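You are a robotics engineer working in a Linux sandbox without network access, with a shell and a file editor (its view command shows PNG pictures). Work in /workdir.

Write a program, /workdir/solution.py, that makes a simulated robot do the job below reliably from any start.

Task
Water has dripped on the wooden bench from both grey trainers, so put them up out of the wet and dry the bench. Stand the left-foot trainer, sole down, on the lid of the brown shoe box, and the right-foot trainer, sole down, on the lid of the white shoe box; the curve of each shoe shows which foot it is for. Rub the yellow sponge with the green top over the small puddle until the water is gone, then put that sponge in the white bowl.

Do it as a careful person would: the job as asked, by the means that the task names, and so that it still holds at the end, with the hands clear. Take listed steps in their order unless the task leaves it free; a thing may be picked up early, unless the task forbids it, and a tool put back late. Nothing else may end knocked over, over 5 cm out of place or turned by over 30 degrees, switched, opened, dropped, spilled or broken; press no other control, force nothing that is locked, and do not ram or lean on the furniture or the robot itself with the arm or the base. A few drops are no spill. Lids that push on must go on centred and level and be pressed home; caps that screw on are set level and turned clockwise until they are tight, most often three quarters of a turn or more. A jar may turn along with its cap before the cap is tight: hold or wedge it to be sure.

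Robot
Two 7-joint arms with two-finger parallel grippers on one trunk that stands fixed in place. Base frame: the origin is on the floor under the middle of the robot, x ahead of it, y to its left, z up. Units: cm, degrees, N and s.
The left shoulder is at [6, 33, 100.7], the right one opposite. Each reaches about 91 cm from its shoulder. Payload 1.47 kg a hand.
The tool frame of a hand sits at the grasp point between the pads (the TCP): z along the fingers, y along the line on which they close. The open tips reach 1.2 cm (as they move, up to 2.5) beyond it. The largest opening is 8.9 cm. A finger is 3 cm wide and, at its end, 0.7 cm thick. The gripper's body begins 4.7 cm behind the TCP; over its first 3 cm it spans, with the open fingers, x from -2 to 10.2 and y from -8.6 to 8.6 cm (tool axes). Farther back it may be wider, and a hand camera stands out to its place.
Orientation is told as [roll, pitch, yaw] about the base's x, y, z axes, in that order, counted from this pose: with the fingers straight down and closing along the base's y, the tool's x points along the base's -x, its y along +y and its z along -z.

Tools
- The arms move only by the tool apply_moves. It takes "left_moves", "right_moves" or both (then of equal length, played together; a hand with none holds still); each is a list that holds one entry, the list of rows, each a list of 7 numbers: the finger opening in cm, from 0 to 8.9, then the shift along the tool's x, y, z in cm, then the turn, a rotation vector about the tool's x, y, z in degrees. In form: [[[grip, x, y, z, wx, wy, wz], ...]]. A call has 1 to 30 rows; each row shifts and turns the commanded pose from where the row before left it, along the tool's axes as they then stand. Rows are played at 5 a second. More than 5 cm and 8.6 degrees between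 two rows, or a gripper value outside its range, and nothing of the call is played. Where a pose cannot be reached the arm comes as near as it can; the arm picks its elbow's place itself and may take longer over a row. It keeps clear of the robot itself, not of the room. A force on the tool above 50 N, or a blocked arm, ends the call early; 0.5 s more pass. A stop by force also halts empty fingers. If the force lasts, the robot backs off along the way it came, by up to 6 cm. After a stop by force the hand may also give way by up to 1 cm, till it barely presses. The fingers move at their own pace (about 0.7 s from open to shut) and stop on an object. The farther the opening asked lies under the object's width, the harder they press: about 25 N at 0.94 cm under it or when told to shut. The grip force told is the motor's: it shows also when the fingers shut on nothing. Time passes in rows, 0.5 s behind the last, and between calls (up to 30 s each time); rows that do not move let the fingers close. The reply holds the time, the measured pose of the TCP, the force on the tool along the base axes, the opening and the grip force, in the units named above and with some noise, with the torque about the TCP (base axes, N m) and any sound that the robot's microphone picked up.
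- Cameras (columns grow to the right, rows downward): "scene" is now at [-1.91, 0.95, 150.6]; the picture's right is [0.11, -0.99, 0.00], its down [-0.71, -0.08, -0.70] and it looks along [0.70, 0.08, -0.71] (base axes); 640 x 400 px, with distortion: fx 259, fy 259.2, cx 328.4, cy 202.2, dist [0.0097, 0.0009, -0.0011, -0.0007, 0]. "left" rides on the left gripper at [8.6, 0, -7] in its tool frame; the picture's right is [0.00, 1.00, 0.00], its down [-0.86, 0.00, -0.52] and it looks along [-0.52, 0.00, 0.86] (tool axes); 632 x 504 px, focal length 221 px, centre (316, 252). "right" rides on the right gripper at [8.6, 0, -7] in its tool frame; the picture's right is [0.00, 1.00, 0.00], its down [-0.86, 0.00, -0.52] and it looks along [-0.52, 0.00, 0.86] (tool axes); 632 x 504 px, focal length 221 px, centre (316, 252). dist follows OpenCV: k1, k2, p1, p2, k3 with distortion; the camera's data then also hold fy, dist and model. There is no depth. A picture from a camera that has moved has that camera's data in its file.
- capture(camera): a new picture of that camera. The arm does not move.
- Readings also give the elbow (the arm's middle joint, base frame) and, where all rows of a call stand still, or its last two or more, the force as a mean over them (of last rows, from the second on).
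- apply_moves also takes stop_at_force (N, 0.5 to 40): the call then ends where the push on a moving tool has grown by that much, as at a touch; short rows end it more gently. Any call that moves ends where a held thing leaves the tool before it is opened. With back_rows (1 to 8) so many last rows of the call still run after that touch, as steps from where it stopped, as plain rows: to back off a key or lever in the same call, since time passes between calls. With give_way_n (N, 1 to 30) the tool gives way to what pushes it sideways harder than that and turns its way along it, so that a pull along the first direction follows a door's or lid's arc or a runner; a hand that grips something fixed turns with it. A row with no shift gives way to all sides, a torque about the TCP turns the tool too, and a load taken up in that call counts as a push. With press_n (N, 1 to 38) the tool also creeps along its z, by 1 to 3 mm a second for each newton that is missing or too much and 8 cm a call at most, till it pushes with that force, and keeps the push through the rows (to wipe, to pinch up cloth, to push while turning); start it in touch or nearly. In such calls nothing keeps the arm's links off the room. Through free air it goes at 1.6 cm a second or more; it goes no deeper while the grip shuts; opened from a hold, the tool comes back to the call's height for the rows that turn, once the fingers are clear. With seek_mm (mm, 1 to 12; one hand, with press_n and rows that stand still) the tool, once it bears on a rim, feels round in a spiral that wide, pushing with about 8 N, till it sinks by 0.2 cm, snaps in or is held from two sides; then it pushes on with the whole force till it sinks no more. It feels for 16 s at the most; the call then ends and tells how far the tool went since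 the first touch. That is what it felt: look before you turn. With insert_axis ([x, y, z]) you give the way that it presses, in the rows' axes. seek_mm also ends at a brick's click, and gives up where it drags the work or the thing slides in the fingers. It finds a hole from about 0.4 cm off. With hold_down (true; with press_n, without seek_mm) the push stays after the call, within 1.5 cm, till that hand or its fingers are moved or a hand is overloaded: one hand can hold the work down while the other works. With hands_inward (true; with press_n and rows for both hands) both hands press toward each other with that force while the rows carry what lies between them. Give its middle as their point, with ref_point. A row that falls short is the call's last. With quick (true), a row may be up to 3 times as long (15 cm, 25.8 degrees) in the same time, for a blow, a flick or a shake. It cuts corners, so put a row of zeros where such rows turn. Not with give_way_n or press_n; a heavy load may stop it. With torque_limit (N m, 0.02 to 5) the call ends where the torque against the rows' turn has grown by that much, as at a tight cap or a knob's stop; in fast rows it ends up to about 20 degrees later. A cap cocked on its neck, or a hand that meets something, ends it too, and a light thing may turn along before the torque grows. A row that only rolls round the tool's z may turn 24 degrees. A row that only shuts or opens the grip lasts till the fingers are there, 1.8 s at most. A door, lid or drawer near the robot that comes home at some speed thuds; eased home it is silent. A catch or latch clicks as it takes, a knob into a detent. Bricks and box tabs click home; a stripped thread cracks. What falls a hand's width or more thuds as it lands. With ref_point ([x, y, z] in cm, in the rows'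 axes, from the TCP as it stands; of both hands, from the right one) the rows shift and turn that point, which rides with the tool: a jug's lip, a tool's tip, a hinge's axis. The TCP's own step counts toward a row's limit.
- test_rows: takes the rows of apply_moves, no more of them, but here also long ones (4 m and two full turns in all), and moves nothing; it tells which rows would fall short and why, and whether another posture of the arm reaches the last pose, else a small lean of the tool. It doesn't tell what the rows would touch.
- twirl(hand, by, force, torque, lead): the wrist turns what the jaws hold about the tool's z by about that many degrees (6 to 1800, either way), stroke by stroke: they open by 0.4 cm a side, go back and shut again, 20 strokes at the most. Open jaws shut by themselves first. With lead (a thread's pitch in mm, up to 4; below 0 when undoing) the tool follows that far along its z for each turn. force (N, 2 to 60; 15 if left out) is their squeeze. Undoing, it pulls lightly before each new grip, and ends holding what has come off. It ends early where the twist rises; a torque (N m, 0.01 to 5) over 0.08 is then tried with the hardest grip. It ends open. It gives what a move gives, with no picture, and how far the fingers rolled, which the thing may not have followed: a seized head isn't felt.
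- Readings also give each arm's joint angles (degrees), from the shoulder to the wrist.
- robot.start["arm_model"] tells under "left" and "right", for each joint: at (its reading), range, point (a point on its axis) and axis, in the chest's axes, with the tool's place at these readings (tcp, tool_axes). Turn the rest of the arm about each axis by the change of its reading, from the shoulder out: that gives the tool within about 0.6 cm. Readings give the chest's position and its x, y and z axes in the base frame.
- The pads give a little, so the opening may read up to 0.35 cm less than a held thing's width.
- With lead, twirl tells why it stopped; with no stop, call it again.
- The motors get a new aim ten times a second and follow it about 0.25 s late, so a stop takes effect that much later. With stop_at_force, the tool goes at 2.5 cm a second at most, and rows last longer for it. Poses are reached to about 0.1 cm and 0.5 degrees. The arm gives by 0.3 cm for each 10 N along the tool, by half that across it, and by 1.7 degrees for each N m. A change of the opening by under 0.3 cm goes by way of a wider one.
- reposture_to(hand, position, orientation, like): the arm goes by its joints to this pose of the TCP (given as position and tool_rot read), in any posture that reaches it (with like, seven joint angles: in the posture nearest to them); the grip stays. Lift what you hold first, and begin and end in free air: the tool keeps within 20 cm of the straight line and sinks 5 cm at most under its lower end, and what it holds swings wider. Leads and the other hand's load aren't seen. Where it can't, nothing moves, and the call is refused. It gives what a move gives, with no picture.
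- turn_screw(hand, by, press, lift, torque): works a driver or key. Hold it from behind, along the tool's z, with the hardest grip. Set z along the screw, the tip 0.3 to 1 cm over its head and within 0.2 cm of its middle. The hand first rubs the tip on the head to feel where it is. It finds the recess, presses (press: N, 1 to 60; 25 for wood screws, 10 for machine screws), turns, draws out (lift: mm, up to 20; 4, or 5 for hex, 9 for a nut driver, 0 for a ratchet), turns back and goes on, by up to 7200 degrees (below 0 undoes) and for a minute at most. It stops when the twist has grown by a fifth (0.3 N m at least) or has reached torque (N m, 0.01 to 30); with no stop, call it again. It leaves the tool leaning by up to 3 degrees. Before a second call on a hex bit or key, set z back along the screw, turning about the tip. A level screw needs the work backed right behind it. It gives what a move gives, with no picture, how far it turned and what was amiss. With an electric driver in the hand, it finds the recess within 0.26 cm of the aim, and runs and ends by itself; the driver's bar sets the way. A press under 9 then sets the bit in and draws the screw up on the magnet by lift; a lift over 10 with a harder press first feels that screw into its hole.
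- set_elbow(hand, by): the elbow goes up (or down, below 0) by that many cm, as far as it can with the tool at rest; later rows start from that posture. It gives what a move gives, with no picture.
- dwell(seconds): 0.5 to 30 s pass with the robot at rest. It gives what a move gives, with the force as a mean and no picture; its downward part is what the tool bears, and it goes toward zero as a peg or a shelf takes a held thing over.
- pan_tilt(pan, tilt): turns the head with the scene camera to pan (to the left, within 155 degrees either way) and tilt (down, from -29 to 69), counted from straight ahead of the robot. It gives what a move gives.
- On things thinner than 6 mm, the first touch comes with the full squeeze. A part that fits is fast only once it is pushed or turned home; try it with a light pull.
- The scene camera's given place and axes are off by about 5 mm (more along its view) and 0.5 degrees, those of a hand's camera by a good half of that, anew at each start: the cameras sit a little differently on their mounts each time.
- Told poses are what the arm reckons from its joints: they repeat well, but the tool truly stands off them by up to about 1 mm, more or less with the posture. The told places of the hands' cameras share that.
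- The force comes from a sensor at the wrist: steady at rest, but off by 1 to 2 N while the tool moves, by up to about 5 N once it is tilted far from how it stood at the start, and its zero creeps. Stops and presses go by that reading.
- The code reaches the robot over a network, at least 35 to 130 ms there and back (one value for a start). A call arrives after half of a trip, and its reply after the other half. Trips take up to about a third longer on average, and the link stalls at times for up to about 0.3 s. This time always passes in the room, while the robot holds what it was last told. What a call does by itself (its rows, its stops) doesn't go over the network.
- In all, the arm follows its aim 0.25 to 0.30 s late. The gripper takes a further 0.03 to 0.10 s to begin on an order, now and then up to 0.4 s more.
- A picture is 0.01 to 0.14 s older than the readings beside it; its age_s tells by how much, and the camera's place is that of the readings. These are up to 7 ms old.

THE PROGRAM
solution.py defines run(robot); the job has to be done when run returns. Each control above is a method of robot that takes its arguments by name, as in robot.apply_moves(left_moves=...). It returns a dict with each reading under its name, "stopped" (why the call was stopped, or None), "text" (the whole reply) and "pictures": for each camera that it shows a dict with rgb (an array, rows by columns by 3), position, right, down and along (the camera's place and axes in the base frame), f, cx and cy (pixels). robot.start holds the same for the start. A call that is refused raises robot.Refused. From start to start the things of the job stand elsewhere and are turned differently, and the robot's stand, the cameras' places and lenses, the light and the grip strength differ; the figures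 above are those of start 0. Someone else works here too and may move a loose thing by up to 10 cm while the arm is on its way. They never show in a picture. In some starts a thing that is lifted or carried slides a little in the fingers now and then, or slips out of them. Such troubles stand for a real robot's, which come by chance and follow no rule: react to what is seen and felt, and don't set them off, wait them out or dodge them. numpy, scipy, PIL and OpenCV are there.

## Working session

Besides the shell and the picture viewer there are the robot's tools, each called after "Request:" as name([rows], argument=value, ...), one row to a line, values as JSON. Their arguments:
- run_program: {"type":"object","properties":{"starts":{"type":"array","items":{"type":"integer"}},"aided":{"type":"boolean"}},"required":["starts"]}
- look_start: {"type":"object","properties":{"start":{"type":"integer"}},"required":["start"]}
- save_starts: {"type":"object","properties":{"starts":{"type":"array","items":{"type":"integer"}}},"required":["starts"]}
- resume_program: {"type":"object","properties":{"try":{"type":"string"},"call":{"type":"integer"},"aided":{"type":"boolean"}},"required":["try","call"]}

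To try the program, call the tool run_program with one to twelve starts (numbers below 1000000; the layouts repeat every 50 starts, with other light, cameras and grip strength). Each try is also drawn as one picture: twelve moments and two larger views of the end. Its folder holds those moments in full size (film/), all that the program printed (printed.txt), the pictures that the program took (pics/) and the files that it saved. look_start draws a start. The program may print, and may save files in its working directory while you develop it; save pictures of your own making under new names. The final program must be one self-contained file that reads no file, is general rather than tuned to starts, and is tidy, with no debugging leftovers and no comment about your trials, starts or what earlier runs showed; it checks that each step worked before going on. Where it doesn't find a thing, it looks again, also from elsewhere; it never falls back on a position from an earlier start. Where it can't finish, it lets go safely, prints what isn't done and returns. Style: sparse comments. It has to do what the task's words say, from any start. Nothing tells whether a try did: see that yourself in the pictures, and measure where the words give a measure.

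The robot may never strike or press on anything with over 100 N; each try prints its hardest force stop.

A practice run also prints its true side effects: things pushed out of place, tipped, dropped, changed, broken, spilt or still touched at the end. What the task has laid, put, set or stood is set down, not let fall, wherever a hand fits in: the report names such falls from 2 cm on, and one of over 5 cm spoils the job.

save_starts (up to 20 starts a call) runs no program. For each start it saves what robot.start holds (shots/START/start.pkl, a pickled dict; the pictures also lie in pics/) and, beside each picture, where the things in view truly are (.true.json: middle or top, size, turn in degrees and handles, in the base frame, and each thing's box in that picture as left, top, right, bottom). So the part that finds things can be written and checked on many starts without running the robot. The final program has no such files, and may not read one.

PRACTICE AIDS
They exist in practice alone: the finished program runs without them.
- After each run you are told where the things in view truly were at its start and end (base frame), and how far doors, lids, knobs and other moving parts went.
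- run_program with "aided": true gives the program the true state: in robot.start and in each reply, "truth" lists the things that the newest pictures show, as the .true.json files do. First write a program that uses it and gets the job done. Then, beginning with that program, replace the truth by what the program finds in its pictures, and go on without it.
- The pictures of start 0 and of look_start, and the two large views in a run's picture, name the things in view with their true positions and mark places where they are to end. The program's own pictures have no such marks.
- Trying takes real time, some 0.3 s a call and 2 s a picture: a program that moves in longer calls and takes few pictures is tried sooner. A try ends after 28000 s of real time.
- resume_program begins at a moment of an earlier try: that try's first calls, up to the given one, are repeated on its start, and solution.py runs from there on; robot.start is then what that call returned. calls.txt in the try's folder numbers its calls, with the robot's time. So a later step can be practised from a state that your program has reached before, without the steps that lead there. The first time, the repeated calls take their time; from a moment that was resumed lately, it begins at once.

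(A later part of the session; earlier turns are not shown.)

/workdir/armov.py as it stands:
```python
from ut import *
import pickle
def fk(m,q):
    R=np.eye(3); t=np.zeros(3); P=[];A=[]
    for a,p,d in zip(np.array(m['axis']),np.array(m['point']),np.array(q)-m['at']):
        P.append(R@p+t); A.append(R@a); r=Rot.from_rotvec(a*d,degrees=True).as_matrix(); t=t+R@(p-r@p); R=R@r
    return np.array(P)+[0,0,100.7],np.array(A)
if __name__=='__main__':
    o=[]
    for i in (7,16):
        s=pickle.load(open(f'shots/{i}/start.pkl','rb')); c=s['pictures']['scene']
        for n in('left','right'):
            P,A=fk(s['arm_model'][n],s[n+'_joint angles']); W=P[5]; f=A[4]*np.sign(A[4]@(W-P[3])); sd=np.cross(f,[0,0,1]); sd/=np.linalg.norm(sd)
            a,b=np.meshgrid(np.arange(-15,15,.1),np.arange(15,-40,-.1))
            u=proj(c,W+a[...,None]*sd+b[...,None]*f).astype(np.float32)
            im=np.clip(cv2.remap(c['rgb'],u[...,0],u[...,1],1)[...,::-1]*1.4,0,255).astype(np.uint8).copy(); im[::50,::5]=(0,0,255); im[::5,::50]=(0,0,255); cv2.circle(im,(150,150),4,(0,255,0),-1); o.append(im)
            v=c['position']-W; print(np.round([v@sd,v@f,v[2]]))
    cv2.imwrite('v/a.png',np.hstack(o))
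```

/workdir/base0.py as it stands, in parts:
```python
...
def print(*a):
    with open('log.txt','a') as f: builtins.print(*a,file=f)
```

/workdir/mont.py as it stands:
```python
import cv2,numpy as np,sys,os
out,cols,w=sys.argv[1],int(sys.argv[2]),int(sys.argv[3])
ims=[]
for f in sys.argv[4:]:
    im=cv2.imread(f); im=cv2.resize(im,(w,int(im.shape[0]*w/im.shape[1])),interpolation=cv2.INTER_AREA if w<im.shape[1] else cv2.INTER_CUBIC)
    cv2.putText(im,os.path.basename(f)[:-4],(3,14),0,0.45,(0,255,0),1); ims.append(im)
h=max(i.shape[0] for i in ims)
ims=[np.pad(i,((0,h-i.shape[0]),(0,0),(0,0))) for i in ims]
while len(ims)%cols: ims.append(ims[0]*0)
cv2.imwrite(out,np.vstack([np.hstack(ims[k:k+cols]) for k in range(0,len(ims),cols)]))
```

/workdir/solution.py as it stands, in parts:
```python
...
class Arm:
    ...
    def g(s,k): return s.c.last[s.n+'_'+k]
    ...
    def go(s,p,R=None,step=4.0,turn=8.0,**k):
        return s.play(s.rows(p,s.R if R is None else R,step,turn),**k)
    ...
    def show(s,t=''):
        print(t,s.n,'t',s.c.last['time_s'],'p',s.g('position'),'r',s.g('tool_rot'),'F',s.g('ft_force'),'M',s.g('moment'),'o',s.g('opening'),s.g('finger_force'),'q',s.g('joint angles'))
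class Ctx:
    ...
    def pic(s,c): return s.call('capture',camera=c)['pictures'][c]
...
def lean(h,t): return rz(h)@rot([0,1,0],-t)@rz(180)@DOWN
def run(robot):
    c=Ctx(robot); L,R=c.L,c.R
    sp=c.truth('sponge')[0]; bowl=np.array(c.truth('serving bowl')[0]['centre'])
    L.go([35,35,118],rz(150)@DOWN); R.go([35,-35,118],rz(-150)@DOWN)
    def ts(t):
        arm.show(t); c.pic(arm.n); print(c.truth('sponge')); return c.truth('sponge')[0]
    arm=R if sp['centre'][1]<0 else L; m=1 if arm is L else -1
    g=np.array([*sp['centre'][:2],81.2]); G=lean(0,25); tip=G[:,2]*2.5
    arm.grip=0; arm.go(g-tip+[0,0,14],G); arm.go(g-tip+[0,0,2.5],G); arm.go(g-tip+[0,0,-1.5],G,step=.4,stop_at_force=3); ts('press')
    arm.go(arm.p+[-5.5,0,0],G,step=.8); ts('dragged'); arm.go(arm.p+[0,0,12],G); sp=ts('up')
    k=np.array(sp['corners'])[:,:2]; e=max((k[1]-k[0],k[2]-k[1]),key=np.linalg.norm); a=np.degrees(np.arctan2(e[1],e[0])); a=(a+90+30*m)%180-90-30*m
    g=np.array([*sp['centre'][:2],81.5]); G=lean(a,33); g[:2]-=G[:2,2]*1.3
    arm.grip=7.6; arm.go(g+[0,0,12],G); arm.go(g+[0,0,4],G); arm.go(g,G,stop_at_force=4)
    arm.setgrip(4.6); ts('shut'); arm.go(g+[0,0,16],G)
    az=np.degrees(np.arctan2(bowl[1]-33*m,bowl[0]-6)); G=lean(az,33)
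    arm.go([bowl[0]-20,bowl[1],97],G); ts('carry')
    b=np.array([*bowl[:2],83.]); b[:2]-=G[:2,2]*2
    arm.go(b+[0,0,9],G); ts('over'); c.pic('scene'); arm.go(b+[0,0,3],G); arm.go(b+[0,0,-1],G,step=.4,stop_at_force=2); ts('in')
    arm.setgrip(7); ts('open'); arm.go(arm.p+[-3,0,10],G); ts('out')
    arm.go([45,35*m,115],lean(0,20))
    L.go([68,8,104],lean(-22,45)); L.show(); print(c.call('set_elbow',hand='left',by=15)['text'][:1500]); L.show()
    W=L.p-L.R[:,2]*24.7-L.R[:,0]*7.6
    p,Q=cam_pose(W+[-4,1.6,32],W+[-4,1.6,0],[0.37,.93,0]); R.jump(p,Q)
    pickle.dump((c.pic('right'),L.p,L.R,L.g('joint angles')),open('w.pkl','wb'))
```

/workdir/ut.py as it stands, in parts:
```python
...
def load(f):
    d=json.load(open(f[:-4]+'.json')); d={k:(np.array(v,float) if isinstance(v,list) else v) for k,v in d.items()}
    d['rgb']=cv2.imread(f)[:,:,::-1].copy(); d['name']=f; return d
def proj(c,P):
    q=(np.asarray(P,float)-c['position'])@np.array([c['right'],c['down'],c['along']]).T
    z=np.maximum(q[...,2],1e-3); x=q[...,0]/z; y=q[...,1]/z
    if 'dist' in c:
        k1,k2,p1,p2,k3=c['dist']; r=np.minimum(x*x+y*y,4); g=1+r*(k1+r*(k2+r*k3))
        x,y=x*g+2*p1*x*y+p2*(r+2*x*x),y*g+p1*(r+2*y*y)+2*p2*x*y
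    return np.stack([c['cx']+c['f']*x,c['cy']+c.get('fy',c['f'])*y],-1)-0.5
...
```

```bash
cd /workdir; for s in 0 18; do echo == $s; grep -v "^left_\|^right_\|^chest\|^head" runs/008_start$s/log.txt | sed "s/the force on the tool changed.*/force/; s/'name': 'sponge', //; s/ M \[[^]]*\]//; s/, /,/g" | cut -c1-170; done
cat > w.py <<'E'
from armov import *
c,p,R,q=pickle.load(open('runs/008_start0/w.pkl','rb')); s=pickle.load(open('shots/0/start.pkl','rb'))
P,A=fk(s['arm_model']['left'],q); W=P[5]; f=-A[4]; sd=A[5]
a,b=np.meshgrid(np.arange(-20,20,.1),np.arange(30,-40,-.1))
u=proj(c,W+a[...,None]*sd+b[...,None]*f).astype(np.float32)
im=np.clip(cv2.remap(c['rgb'],u[...,0],u[...,1],1)[...,::-1]*1.3,0,255).astype(np.uint8).copy(); im[::50,::5]=(0,0,255); im[::5,::50]=(0,0,255); cv2.circle(im,(200,300),4,(0,255,0),-1)
print(sd,f,c['position']-W)
cv2.imwrite('v/w.png',im)
E
python3 w.py; python3 mont.py v/a.png 3 370 $(ls runs/008_start0/pics/*left.png | tail -n +2); python3 -c "
import cv2,numpy as np
a=cv2.imread('v/a.png');w=cv2.imread('v/w.png');cv2.imwrite('v/a.png',np.hstack([a,np.pad(w,((0,a.shape[0]-w.shape[0]),(0,0),(0,0)))]))"
```

```text
== 0
  stopped: stopped in row 10 (left hand): force
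press left t 17.4 p [69.37,7.15,83.44] r [-0.2,25.2,179.7] F [-0.1,-0.1,1.9] o 0.0 18.7 q [26.2,36.8,-3.2,96.4,-19.5,25.0,39.9]
[{'centre': [70.4,7.2,79.6],'corners': [[73.4,2.7,78.3],[73.4,11.7,78.3],[67.4,11.7,78.3],[67.4,2.7,78.3]],'top_z': 81.2}]
dragged left t 19.5 p [63.73,7.16,83.45] r [-0.1,24.9,-179.8] F [-0.7,-0.3,2.9] o 0.0 19.0 q [30.8,28.6,-6.1,109.7,-22.7,20.9,46.0]
[{'centre': [66.9,7.2,81.2],'corners': [[68.9,2.5,82.6],[68.8,11.9,82.7],[64.8,11.8,79.9],[64.9,2.5,79.9]],'top_z': 84.6}]
up left t 21.6 p [63.82,7.28,95.25] r [0.4,24.8,-179.6] F [0.2,0.1,-0.3] o 0.0 20.5 q [28.3,17.8,-2.1,104.8,-16.9,36.1,38.5]
[{'centre': [65.7,7.2,81.3],'corners': [[67.3,2.5,79.4],[67.2,11.8,79.3],[64.2,11.8,83.2],[64.3,2.5,83.1]],'top_z': 84.5}]
shut left t 30.2 p [65.7,7.94,81.48] r [-0.4,32.8,90.1] F [0.3,-0.4,-0.4] o 4.55 0.1 q [-10.4,44.4,31.6,92.9,16.1,40.7,-89.6]
[{'centre': [65.7,7.2,81.3],'corners': [[67.3,2.5,79.4],[67.2,11.8,79.3],[64.2,11.8,83.2],[64.3,2.5,83.1]],'top_z': 84.5}]
carry left t 35.1 p [64.99,3.93,96.87] r [0.5,33.5,160.2] F [0.0,-0.3,-0.3] o 4.55 0.1 q [23.6,17.1,3.0,108.8,-10.9,21.2,15.3]
[{'centre': [65.7,7.2,81.3],'corners': [[67.3,2.5,79.4],[67.2,11.8,79.3],[64.2,11.8,83.2],[64.3,2.5,83.1]],'top_z': 84.5}]
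over left t 37.6 p [83.99,4.36,92.08] r [-0.2,32.8,159.7] F [0.1,-0.6,-0.3] o 4.55 0.1 q [18.0,61.5,5.3,43.6,-6.3,42.3,2.4]
[{'centre': [65.7,7.2,81.3],'corners': [[67.3,2.5,79.4],[67.2,11.8,79.3],[64.2,11.8,83.2],[64.3,2.5,83.1]],'top_z': 84.5}]
in left t 41.8 p [83.96,4.28,81.91] r [0.3,32.9,160.0] F [-0.2,0.0,-0.1] o 4.55 0.2 q [17.9,68.3,4.9,48.0,-6.5,31.0,2.9]
[{'centre': [65.7,7.2,81.3],'corners': [[67.3,2.5,79.4],[67.2,11.8,79.3],[64.2,11.8,83.2],[64.3,2.5,83.1]],'top_z': 84.5}]
open left t 43.1 p [83.96,4.29,81.9] r [0.3,32.9,160.0] F [-0.2,-0.1,0.1] o 6.96 0.2 q [17.9,68.3,4.9,48.0,-6.5,31.0,2.9]
[{'centre': [65.7,7.2,81.3],'corners': [[67.3,2.5,79.4],[67.2,11.8,79.3],[64.2,11.8,83.2],[64.3,2.5,83.1]],'top_z': 84.5}]
out left t 45.1 p [80.89,4.32,91.84] r [0.0,33.1,159.9] F [0.4,-0.3,-0.3] o 6.96 0.2 q [18.1,50.5,4.8,63.7,-6.7,32.9,4.4]
[{'centre': [65.7,7.2,81.3],'corners': [[67.3,2.5,79.4],[67.2,11.8,79.3],[64.2,11.8,83.2],[64.3,2.5,83.1]],'top_z': 84.5}]
 left t 51.3 p [68.18,8.07,103.91] r [-0.4,44.8,158.1] F [0.2,-0.7,0.0] o 6.96 0.1 q [15.2,12.2,6.7,110.9,-6.0,12.2,4.7]
time_s: 52.2
left hand out of reach,approached as far as the arm can: row 1
 left t 52.2 p [68.14,8.06,103.85] r [-0.3,44.9,158.1] F [0.0,-0.3,-0.4] o 6.96 0.1 q [15.1,12.1,6.8,111.1,-5.9,12.0,4.6]
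== 18
  stopped: stopped in row 9 (right hand): force
press right t 15.2 p [60.13,-13.35,83.47] r [0.0,25.1,-179.9] F [0.0,-0.2,2.8] o 0.0 14.7 q [23.8,19.8,-4.2,123.8,-28.7,14.5,46.4]
[{'centre': [61.2,-13.4,79.6],'corners': [[65.8,-10.5,78.4],[60.3,-8.1,78.3],[56.6,-16.3,78.3],[62.1,-18.7,78.4]],'top_z': 81.2}]
dragged right t 17.6 p [54.55,-13.39,83.52] r [-0.1,25.3,-179.8] F [0.2,0.8,3.1] o 0.0 15.4 q [29.2,12.2,-8.3,134.4,-36.1,12.1,55.3]
[{'centre': [57.8,-13.2,81.2],'corners': [[60.8,-9.4,83.2],[56.2,-8.0,80.1],[54.6,-17.0,79.7],[59.6,-18.4,82.2]],'top_z': 85.2}]
up right t 19.1 p [54.68,-13.32,95.46] r [-0.1,24.7,-180.0] F [0.1,-0.2,0.2] o 0.0 16.7 q [26.7,-1.8,-2.4,129.3,-19.3,31.2,38.9]
[{'centre': [60.5,-12.3,79.6],'corners': [[63.6,-7.9,79.7],[57.6,-7.7,78.3],[57.4,-16.7,80.9],[63.4,-16.9,78.3]],'top_z': 81.2}]
  stopped: stopped in row 1 (right hand): force
shut right t 25.6 p [60.99,-12.94,86.74] r [4.0,32.3,-89.2] F [0.0,-0.1,0.2] o 4.61 0.1 q [11.7,23.4,-0.6,108.3,44.8,47.0,-109.5]
[{'centre': [60.5,-12.3,79.6],'corners': [[63.6,-7.9,79.7],[57.6,-7.7,78.3],[57.4,-16.7,80.9],[63.4,-16.9,78.3]],'top_z': 81.2}]
carry right t 29.7 p [60.08,-0.88,97.07] r [-0.1,33.2,-156.9] F [0.2,-0.1,0.4] o 4.64 0.2 q [44.6,12.3,-13.9,115.4,-5.3,20.0,13.2]
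[{'centre': [60.5,-12.3,79.6],'corners': [[63.6,-7.9,79.7],[57.6,-7.7,78.3],[57.4,-16.7,80.9],[63.4,-16.9,78.3]],'top_z': 81.2}]
over right t 32.3 p [78.98,-1.34,92.06] r [0.0,33.0,-156.4] F [0.3,-0.1,0.1] o 4.64 0.2 q [26.8,48.7,-5.2,66.5,6.4,32.0,-3.6]
[{'centre': [60.5,-12.3,79.6],'corners': [[63.6,-7.9,79.7],[57.6,-7.7,78.3],[57.4,-16.7,80.9],[63.4,-16.9,78.3]],'top_z': 81.2}]
in right t 37.3 p [79.06,-1.37,82.05] r [0.0,33.0,-156.9] F [0.0,-0.1,0.1] o 4.61 0.1 q [27.6,57.2,-6.0,68.5,9.7,21.7,-5.3]
[{'centre': [60.5,-12.3,79.6],'corners': [[63.6,-7.9,79.7],[57.6,-7.7,78.3],[57.4,-16.7,80.9],[63.4,-16.9,78.3]],'top_z': 81.2}]
open right t 38.7 p [79.05,-1.37,82.04] r [0.0,33.0,-156.9] F [-0.1,-0.3,0.2] o 7.04 0.1 q [27.6,57.2,-6.0,68.5,9.7,21.7,-5.3]
[{'centre': [60.5,-12.3,79.6],'corners': [[63.6,-7.9,79.7],[57.6,-7.7,78.3],[57.4,-16.7,80.9],[63.4,-16.9,78.3]],'top_z': 81.2}]
out right t 40.5 p [76.03,-1.39,92.06] r [0.0,33.0,-156.4] F [-0.3,0.0,0.1] o 7.0 0.1 q [29.9,42.2,-7.4,78.0,8.3,27.3,-4.0]
[{'centre': [60.5,-12.3,79.6],'corners': [[63.6,-7.9,79.7],[57.6,-7.7,78.3],[57.4,-16.7,80.9],[63.4,-16.9,78.3]],'top_z': 81.2}]
 left t 48.5 p [68.1,8.05,104.11] r [0.1,44.9,157.8] F [-0.1,-1.2,-0.5] o 8.87 0.1 q [15.1,11.9,6.9,111.0,-3.2,12.3,1.9]
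time_s: 49.5
left hand out of reach,approached as far as the arm can: row 1
 left t 49.5 p [68.1,8.06,104.09] r [0.1,44.9,157.8] F [0.0,-0.7,-0.4] o 8.87 0.0 q [15.1,11.9,6.8,111.0,-3.3,12.3,2.0]Traceback (most recent call last):
  File "/workdir/w.py", line 2, in <module>
    c,p,R,q=pickle.load(open('runs/008_start0/w.pkl','rb')); s=pickle.load(open('shots/0/start.pkl','rb'))
                        ~~~~^^^^^^^^^^^^^^^^^^^^^^^^^^^^^^
FileNotFoundError: [Errno 2] No such file or directory: 'runs/008_start0/w.pkl'
[ WARN:0@0.035] global loadsave.cpp:275 findDecoder imread_('v/w.png'): can't open/read file: check file path/integrity
Traceback (most recent call last):
  File "<string>", line 3, in <module>
    a=cv2.imread('v/a.png');w=cv2.imread('v/w.png');cv2.imwrite('v/a.png',np.hstack([a,np.pad(w,((0,a.shape[0]-w.shape[0]),(0,0),(0,0)))]))
                                                                                                               ^^^^^^^
AttributeError: 'NoneType' object has no attribute 'shape'
```

View /workdir/v/a.png

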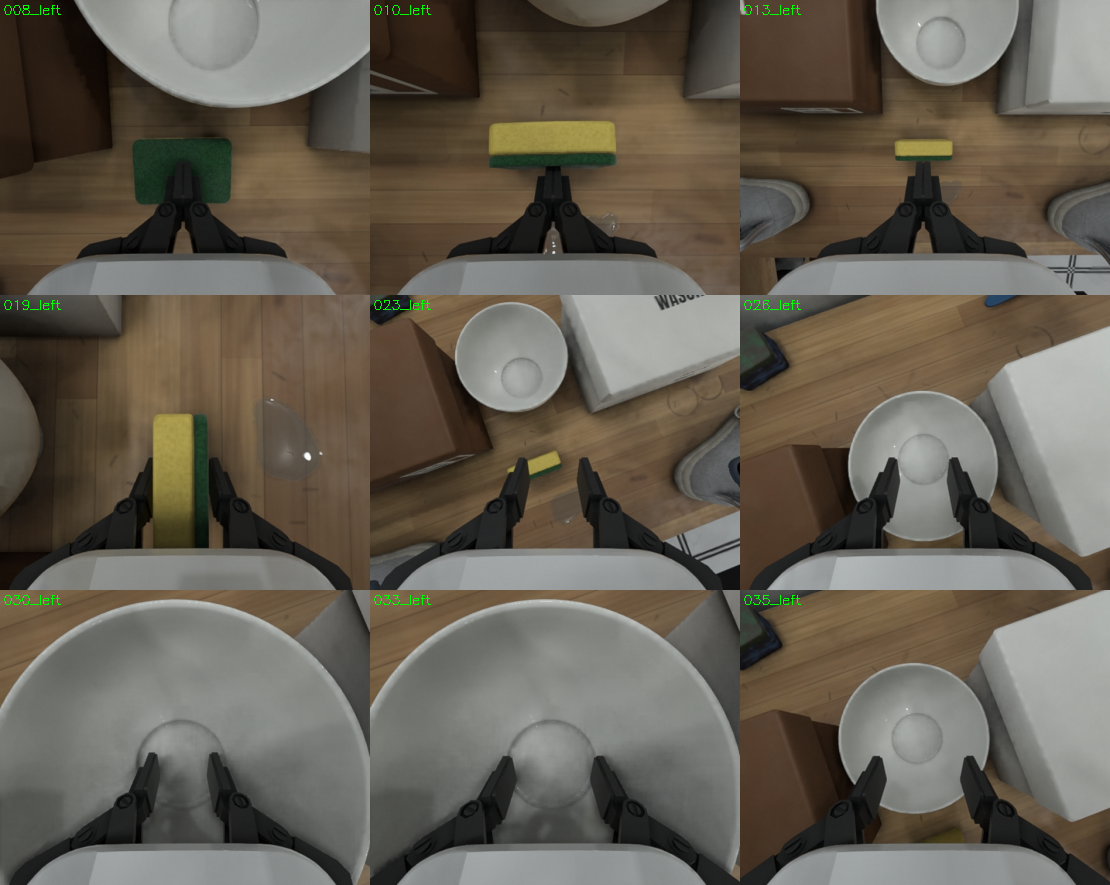

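```bash
cd /workdir; python3 - <<'E'
s=open('solution.py').read()
s=s.replace("G=lean(0,25); tip=G[:,2]*2.5","G=lean(0,20); tip=G[:,2]*2.5-G[:,0]*1.5-[1.2,0,0]")
s=s.replace("arm.grip=0; arm.go(g-tip","arm.grip=2; arm.go(g-tip")
s=s.replace("ts('carry')","").replace("ts('over'); c.pic('scene'); ","")
s=s[:s.index("    L.go([68,8,104]")]+"""    L.go([45,12,118],lean(-90,85)); L.show()
    pickle.dump((c.pic('scene'),L.p,L.R,L.g('joint angles')),open('w.pkl','wb'))
"""
s=s.replace("arm.go([45,35*m,115],lean(0,20))","arm.go([45,35*m,115],lean(-40*m,20))")
open('solution.py','w').write(s)
E
```

```text
(no output)
```

Request:
run_program(starts=[0,13], aided=true)

```text
start 0: the program ran to its end; ended at 46 s after 28 calls; force stops 0; side effects: none; picture: runs/009_start0/film.png
truly, at the start (base frame, cm): trainer middle [54.4, 46.4, 83.8], turned -3.0 degrees; box lid middle [82.0, 31.0, 88.2], turned -90.0 degrees; trainer middle [53.7, -34.5, 83.8], turned -166.0 degrees; box lid middle [82.0, -23.0, 88.2], turned -90.0 degrees; sponge middle [70.4, 7.2, 79.6]; serving bowl middle [85.0, 4.0, 82.0], turned -90.0 degrees
truly, at the end (base frame, cm): trainer middle [54.4, 46.4, 83.8], turned -3.0 degrees; box lid middle [82.0, 31.0, 88.2], turned -90.0 degrees; trainer middle [53.7, -34.5, 83.8], turned -166.0 degrees; box lid middle [82.0, -23.0, 88.2], turned -90.0 degrees; sponge middle [84.8, 3.3, 83.3]; serving bowl middle [88.9, 2.5, 82.0], turned -98.0 degrees; shoelace middle [55.3, -39.6, 83.9]
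truly, parts that move: middle drawer of the bench slides from 0 (shut) to 360 (open) mm: 0 at the start, 0 to 0 on the way, 0 at the end

start 13: the program ran to its end; ended at 45 s after 28 calls; force stops 0; side effects: none; picture: runs/009_start13/film.png
truly, at the start (base frame, cm): trainer middle [38.3, 25.5, 83.8], turned 15.0 degrees; box lid middle [72.0, 21.0, 88.2], turned -90.0 degrees; trainer middle [43.8, -47.2, 83.8], turned 164.0 degrees; box lid middle [72.0, -33.0, 88.2], turned -90.0 degrees; sponge middle [56.4, -22.4, 79.6]; serving bowl middle [75.0, -6.0, 82.0], turned -90.0 degrees; shoelace middle [38.0, 27.1, 84.9]; shoelace middle [42.7, -52.4, 83.9]
truly, at the end (base frame, cm): trainer middle [38.3, 25.5, 83.8], turned 15.0 degrees; box lid middle [72.0, 21.0, 88.2], turned -90.0 degrees; trainer middle [43.8, -47.2, 83.8], turned 164.0 degrees; box lid middle [72.0, -33.0, 88.2], turned -90.0 degrees; sponge middle [74.7, -6.0, 81.2]; serving bowl middle [75.0, -6.0, 82.0], turned -90.0 degrees; shoelace middle [42.7, -52.4, 83.9]; shoelace middle [38.0, 27.1, 84.9]; shoe box middle [72.0, -33.0, 83.8], turned -90.0 degrees
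truly, parts that move: middle drawer of the bench slides from 0 (shut) to 360 (open) mm: 0 at the start, 0 to 0 on the way, 0 at the end; right drawer of the bench slides from 0 (shut) to 360 (open) mm: 0 at the start, 0 to 0 on the way, 0 at the end; spray bottle trigger turns from 0 (shut) to 20 (open) degrees: -0 at the start, -0 to -0 on the way, -0 at the end
```

```bash
cd /workdir; for s in 0 13; do echo == $s; cat runs/009_start$s/log.txt | sed "s/the force on the tool changed.*/force/; s/'name': 'sponge', //; s/ M \[[^]]*\]//; s/ q \[.*//; s/, /,/g" | cut -c1-170; done
sed -i 's/008_/009_/' w.py
python3 w.py; python3 mont.py v/a.png 3 320 $(ls runs/009_start0/pics/*left.png | tail -n +2) $(ls runs/009_start0/pics/*scene.png | tail -1); python3 -c "
import cv2,numpy as np
a=cv2.imread('v/a.png');w=cv2.imread('v/w.png');cv2.imwrite('v/a.png',np.hstack([a,np.pad(w,((0,a.shape[0]-w.shape[0]),(0,0),(0,0)))]))"
```

```text
== 0
  stopped: stopped in row 10 (left hand): force
press left t 16.6 p [72.12,7.24,83.64] r [0.2,20.1,-179.5] F [-0.1,0.1,1.5] o 1.96 0.0
[{'centre': [70.4,7.2,79.6],'corners': [[73.4,2.7,78.3],[73.4,11.7,78.3],[67.4,11.7,78.3],[67.4,2.7,78.3]],'top_z': 81.2}]
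dragged left t 18.7 p [66.6,7.3,83.65] r [-0.2,19.9,179.8] F [1.5,-0.1,2.4] o 1.96 0.1
[{'centre': [65.1,7.3,79.6],'corners': [[68.2,2.8,78.4],[68.1,11.8,78.4],[62.1,11.7,80.9],[62.1,2.8,80.9]],'top_z': 81.2}]
up left t 20.8 p [66.61,7.11,95.39] r [-0.2,19.7,179.8] F [-0.1,-0.1,-0.4] o 1.96 0.1
[{'centre': [64.9,7.3,79.6],'corners': [[67.9,2.8,78.3],[67.9,11.8,78.3],[61.9,11.8,78.3],[61.9,2.8,78.3]],'top_z': 81.2}]
shut left t 28.2 p [64.92,8.08,81.73] r [0.1,32.9,90.0] F [-0.2,0.8,3.3] o 4.79 6.3
[{'centre': [64.8,7.2,79.6],'corners': [[67.8,2.8,79.7],[67.8,11.6,78.4],[61.7,11.6,78.4],[61.7,2.8,78.4]],'top_z': 81.2}]
  stopped: stopped in row 8 (left hand): force
in left t 37.6 p [83.93,4.33,83.97] r [-0.2,33.0,159.7] F [-0.3,-0.2,2.2] o 4.76 5.0
[{'centre': [84.7,3.9,81.8],'corners': [[89.8,5.3,81.7],[81.5,8.4,81.1],[79.4,2.6,81.5],[88.0,-0.4,82.7]],'top_z': 83.9}]
open left t 38.6 p [84.0,4.44,84.11] r [0.4,33.1,160.2] F [0.6,-0.1,2.8] o 6.96 0.5
[{'centre': [86.0,3.4,83.1],'corners': [[91.4,4.4,82.4],[83.0,7.9,84.2],[80.6,2.4,83.7],[89.0,-1.1,81.9]],'top_z': 86.7}]
out left t 40.0 p [80.95,4.35,94.06] r [-0.2,33.0,159.8] F [0.1,-0.2,0.1] o 6.96 0.0
[{'centre': [84.8,3.3,83.3],'corners': [[89.7,4.2,80.8],[82.3,7.8,85.2],[79.9,2.4,85.8],[87.3,-1.3,81.3]],'top_z': 87.8}]
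 left t 46.2 p [45.05,12.1,117.91] r [-1.2,84.8,89.1] F [0.3,-0.5,-0.6] o 6.96 0.0
== 13
  stopped: stopped in row 10 (right hand): force
press right t 15.2 p [58.27,-22.29,83.69] r [-0.1,20.1,-179.9] F [-0.4,-0.3,2.2] o 1.96 0.0
[{'centre': [56.4,-22.4,79.6],'corners': [[60.0,-26.5,79.7],[58.8,-17.6,79.8],[52.9,-18.3,78.4],[54.0,-27.2,78.4]],'top_z': 81.2}]
dragged right t 17.3 p [52.68,-22.35,83.66] r [-0.1,20.2,-179.9] F [0.4,-0.6,2.5] o 1.96 0.1
[{'centre': [51.1,-22.4,79.6],'corners': [[54.7,-26.6,78.4],[53.6,-17.6,78.4],[47.6,-18.3,80.9],[48.7,-27.2,80.9]],'top_z': 81.3}]
up right t 18.6 p [52.69,-22.27,95.6] r [0.1,19.8,179.9] F [-0.5,0.1,0.3] o 1.96 0.1
[{'centre': [50.9,-22.4,79.6],'corners': [[54.4,-26.5,78.3],[53.3,-17.6,78.3],[47.4,-18.4,80.9],[48.4,-27.2,79.7]],'top_z': 81.2}]
shut right t 26.5 p [51.06,-23.15,81.67] r [0.3,32.9,-82.8] F [-1.4,0.9,3.2] o 4.79 6.5
[{'centre': [50.9,-22.4,79.6],'corners': [[54.5,-26.4,78.4],[53.4,-17.6,79.9],[47.4,-18.4,78.3],[48.4,-27.1,78.4]],'top_z': 81.2}]
  stopped: stopped in row 11 (right hand): force
in right t 36.3 p [73.96,-6.35,83.0] r [0.1,33.1,-158.5] F [-0.6,0.0,1.7] o 4.76 4.9
[{'centre': [74.7,-6.0,80.9],'corners': [[79.9,-7.4,79.6],[77.7,-1.5,79.8],[69.5,-4.6,80.1],[71.7,-10.5,80.0]],'top_z': 82.7}]
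open right t 37.4 p [73.95,-6.36,82.97] r [0.1,33.1,-158.5] F [-1.1,0.1,-0.1] o 6.97 0.1
[{'centre': [74.7,-6.0,81.2],'corners': [[80.0,-7.3,82.1],[77.9,-1.7,82.3],[69.4,-4.8,80.2],[71.5,-10.4,80.1]],'top_z': 83.0}]
out right t 38.9 p [71.04,-6.44,92.98] r [0.0,33.0,-158.6] F [-0.9,0.2,-0.2] o 6.97 0.0
[{'centre': [74.7,-6.0,81.2],'corners': [[80.0,-7.3,82.1],[77.9,-1.7,82.3],[69.4,-4.8,80.2],[71.5,-10.4,80.1]],'top_z': 83.0}]
 left t 45.2 p [45.08,12.06,117.99] r [-0.6,84.9,89.3] F [0.0,0.1,-0.2] o 8.88 0.0
[-0.40485244  0.08133392 -0.91079683] [ 0.9127622  -0.02323648 -0.40783585] [-39.85009593 -35.43921616  27.36388497]
```

View /workdir/v/a.png

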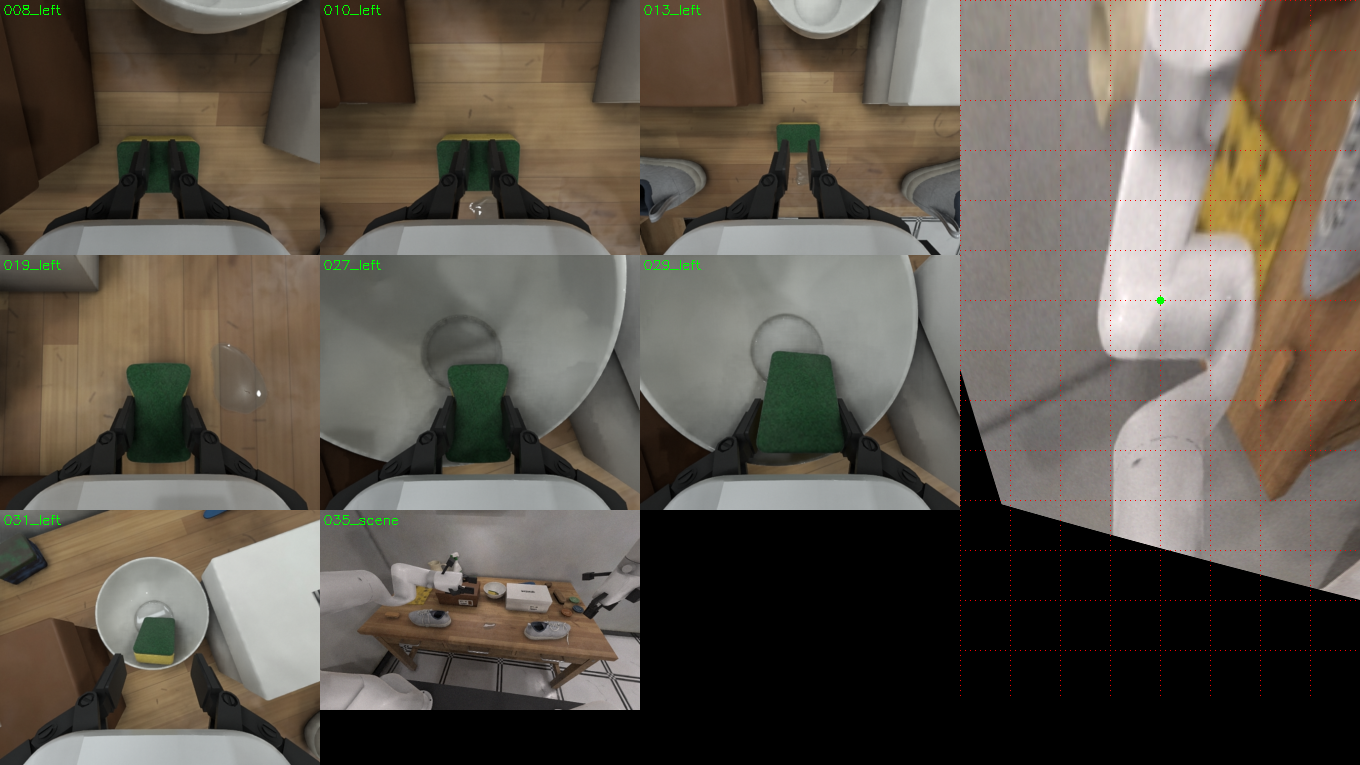

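```bash
cd /workdir; ls runs/009_start0/film; grep -n "" runs/009_start0/calls.txt | sed -n 17,24p; python3 mont.py v/a.png 2 640 $(ls runs/009_start0/film/* | sed -n 7,10p)
```

```text
00_0s.png
01_9s.png
02_14s.png
03_14s.png
04_21s.png
05_27s.png
06_33s.png
07_38s.png
08_43s.png
09_43s.png
10_46s.png
11_46s.png
17:17 32.5 s apply_moves
18:18 34.3 s apply_moves
19:19 35.4 s apply_moves
20:20 37.6 s apply_moves
21:21 37.6 s capture
22:22 38.6 s apply_moves
23:23 38.7 s capture
24:24 40.0 s apply_moves
```

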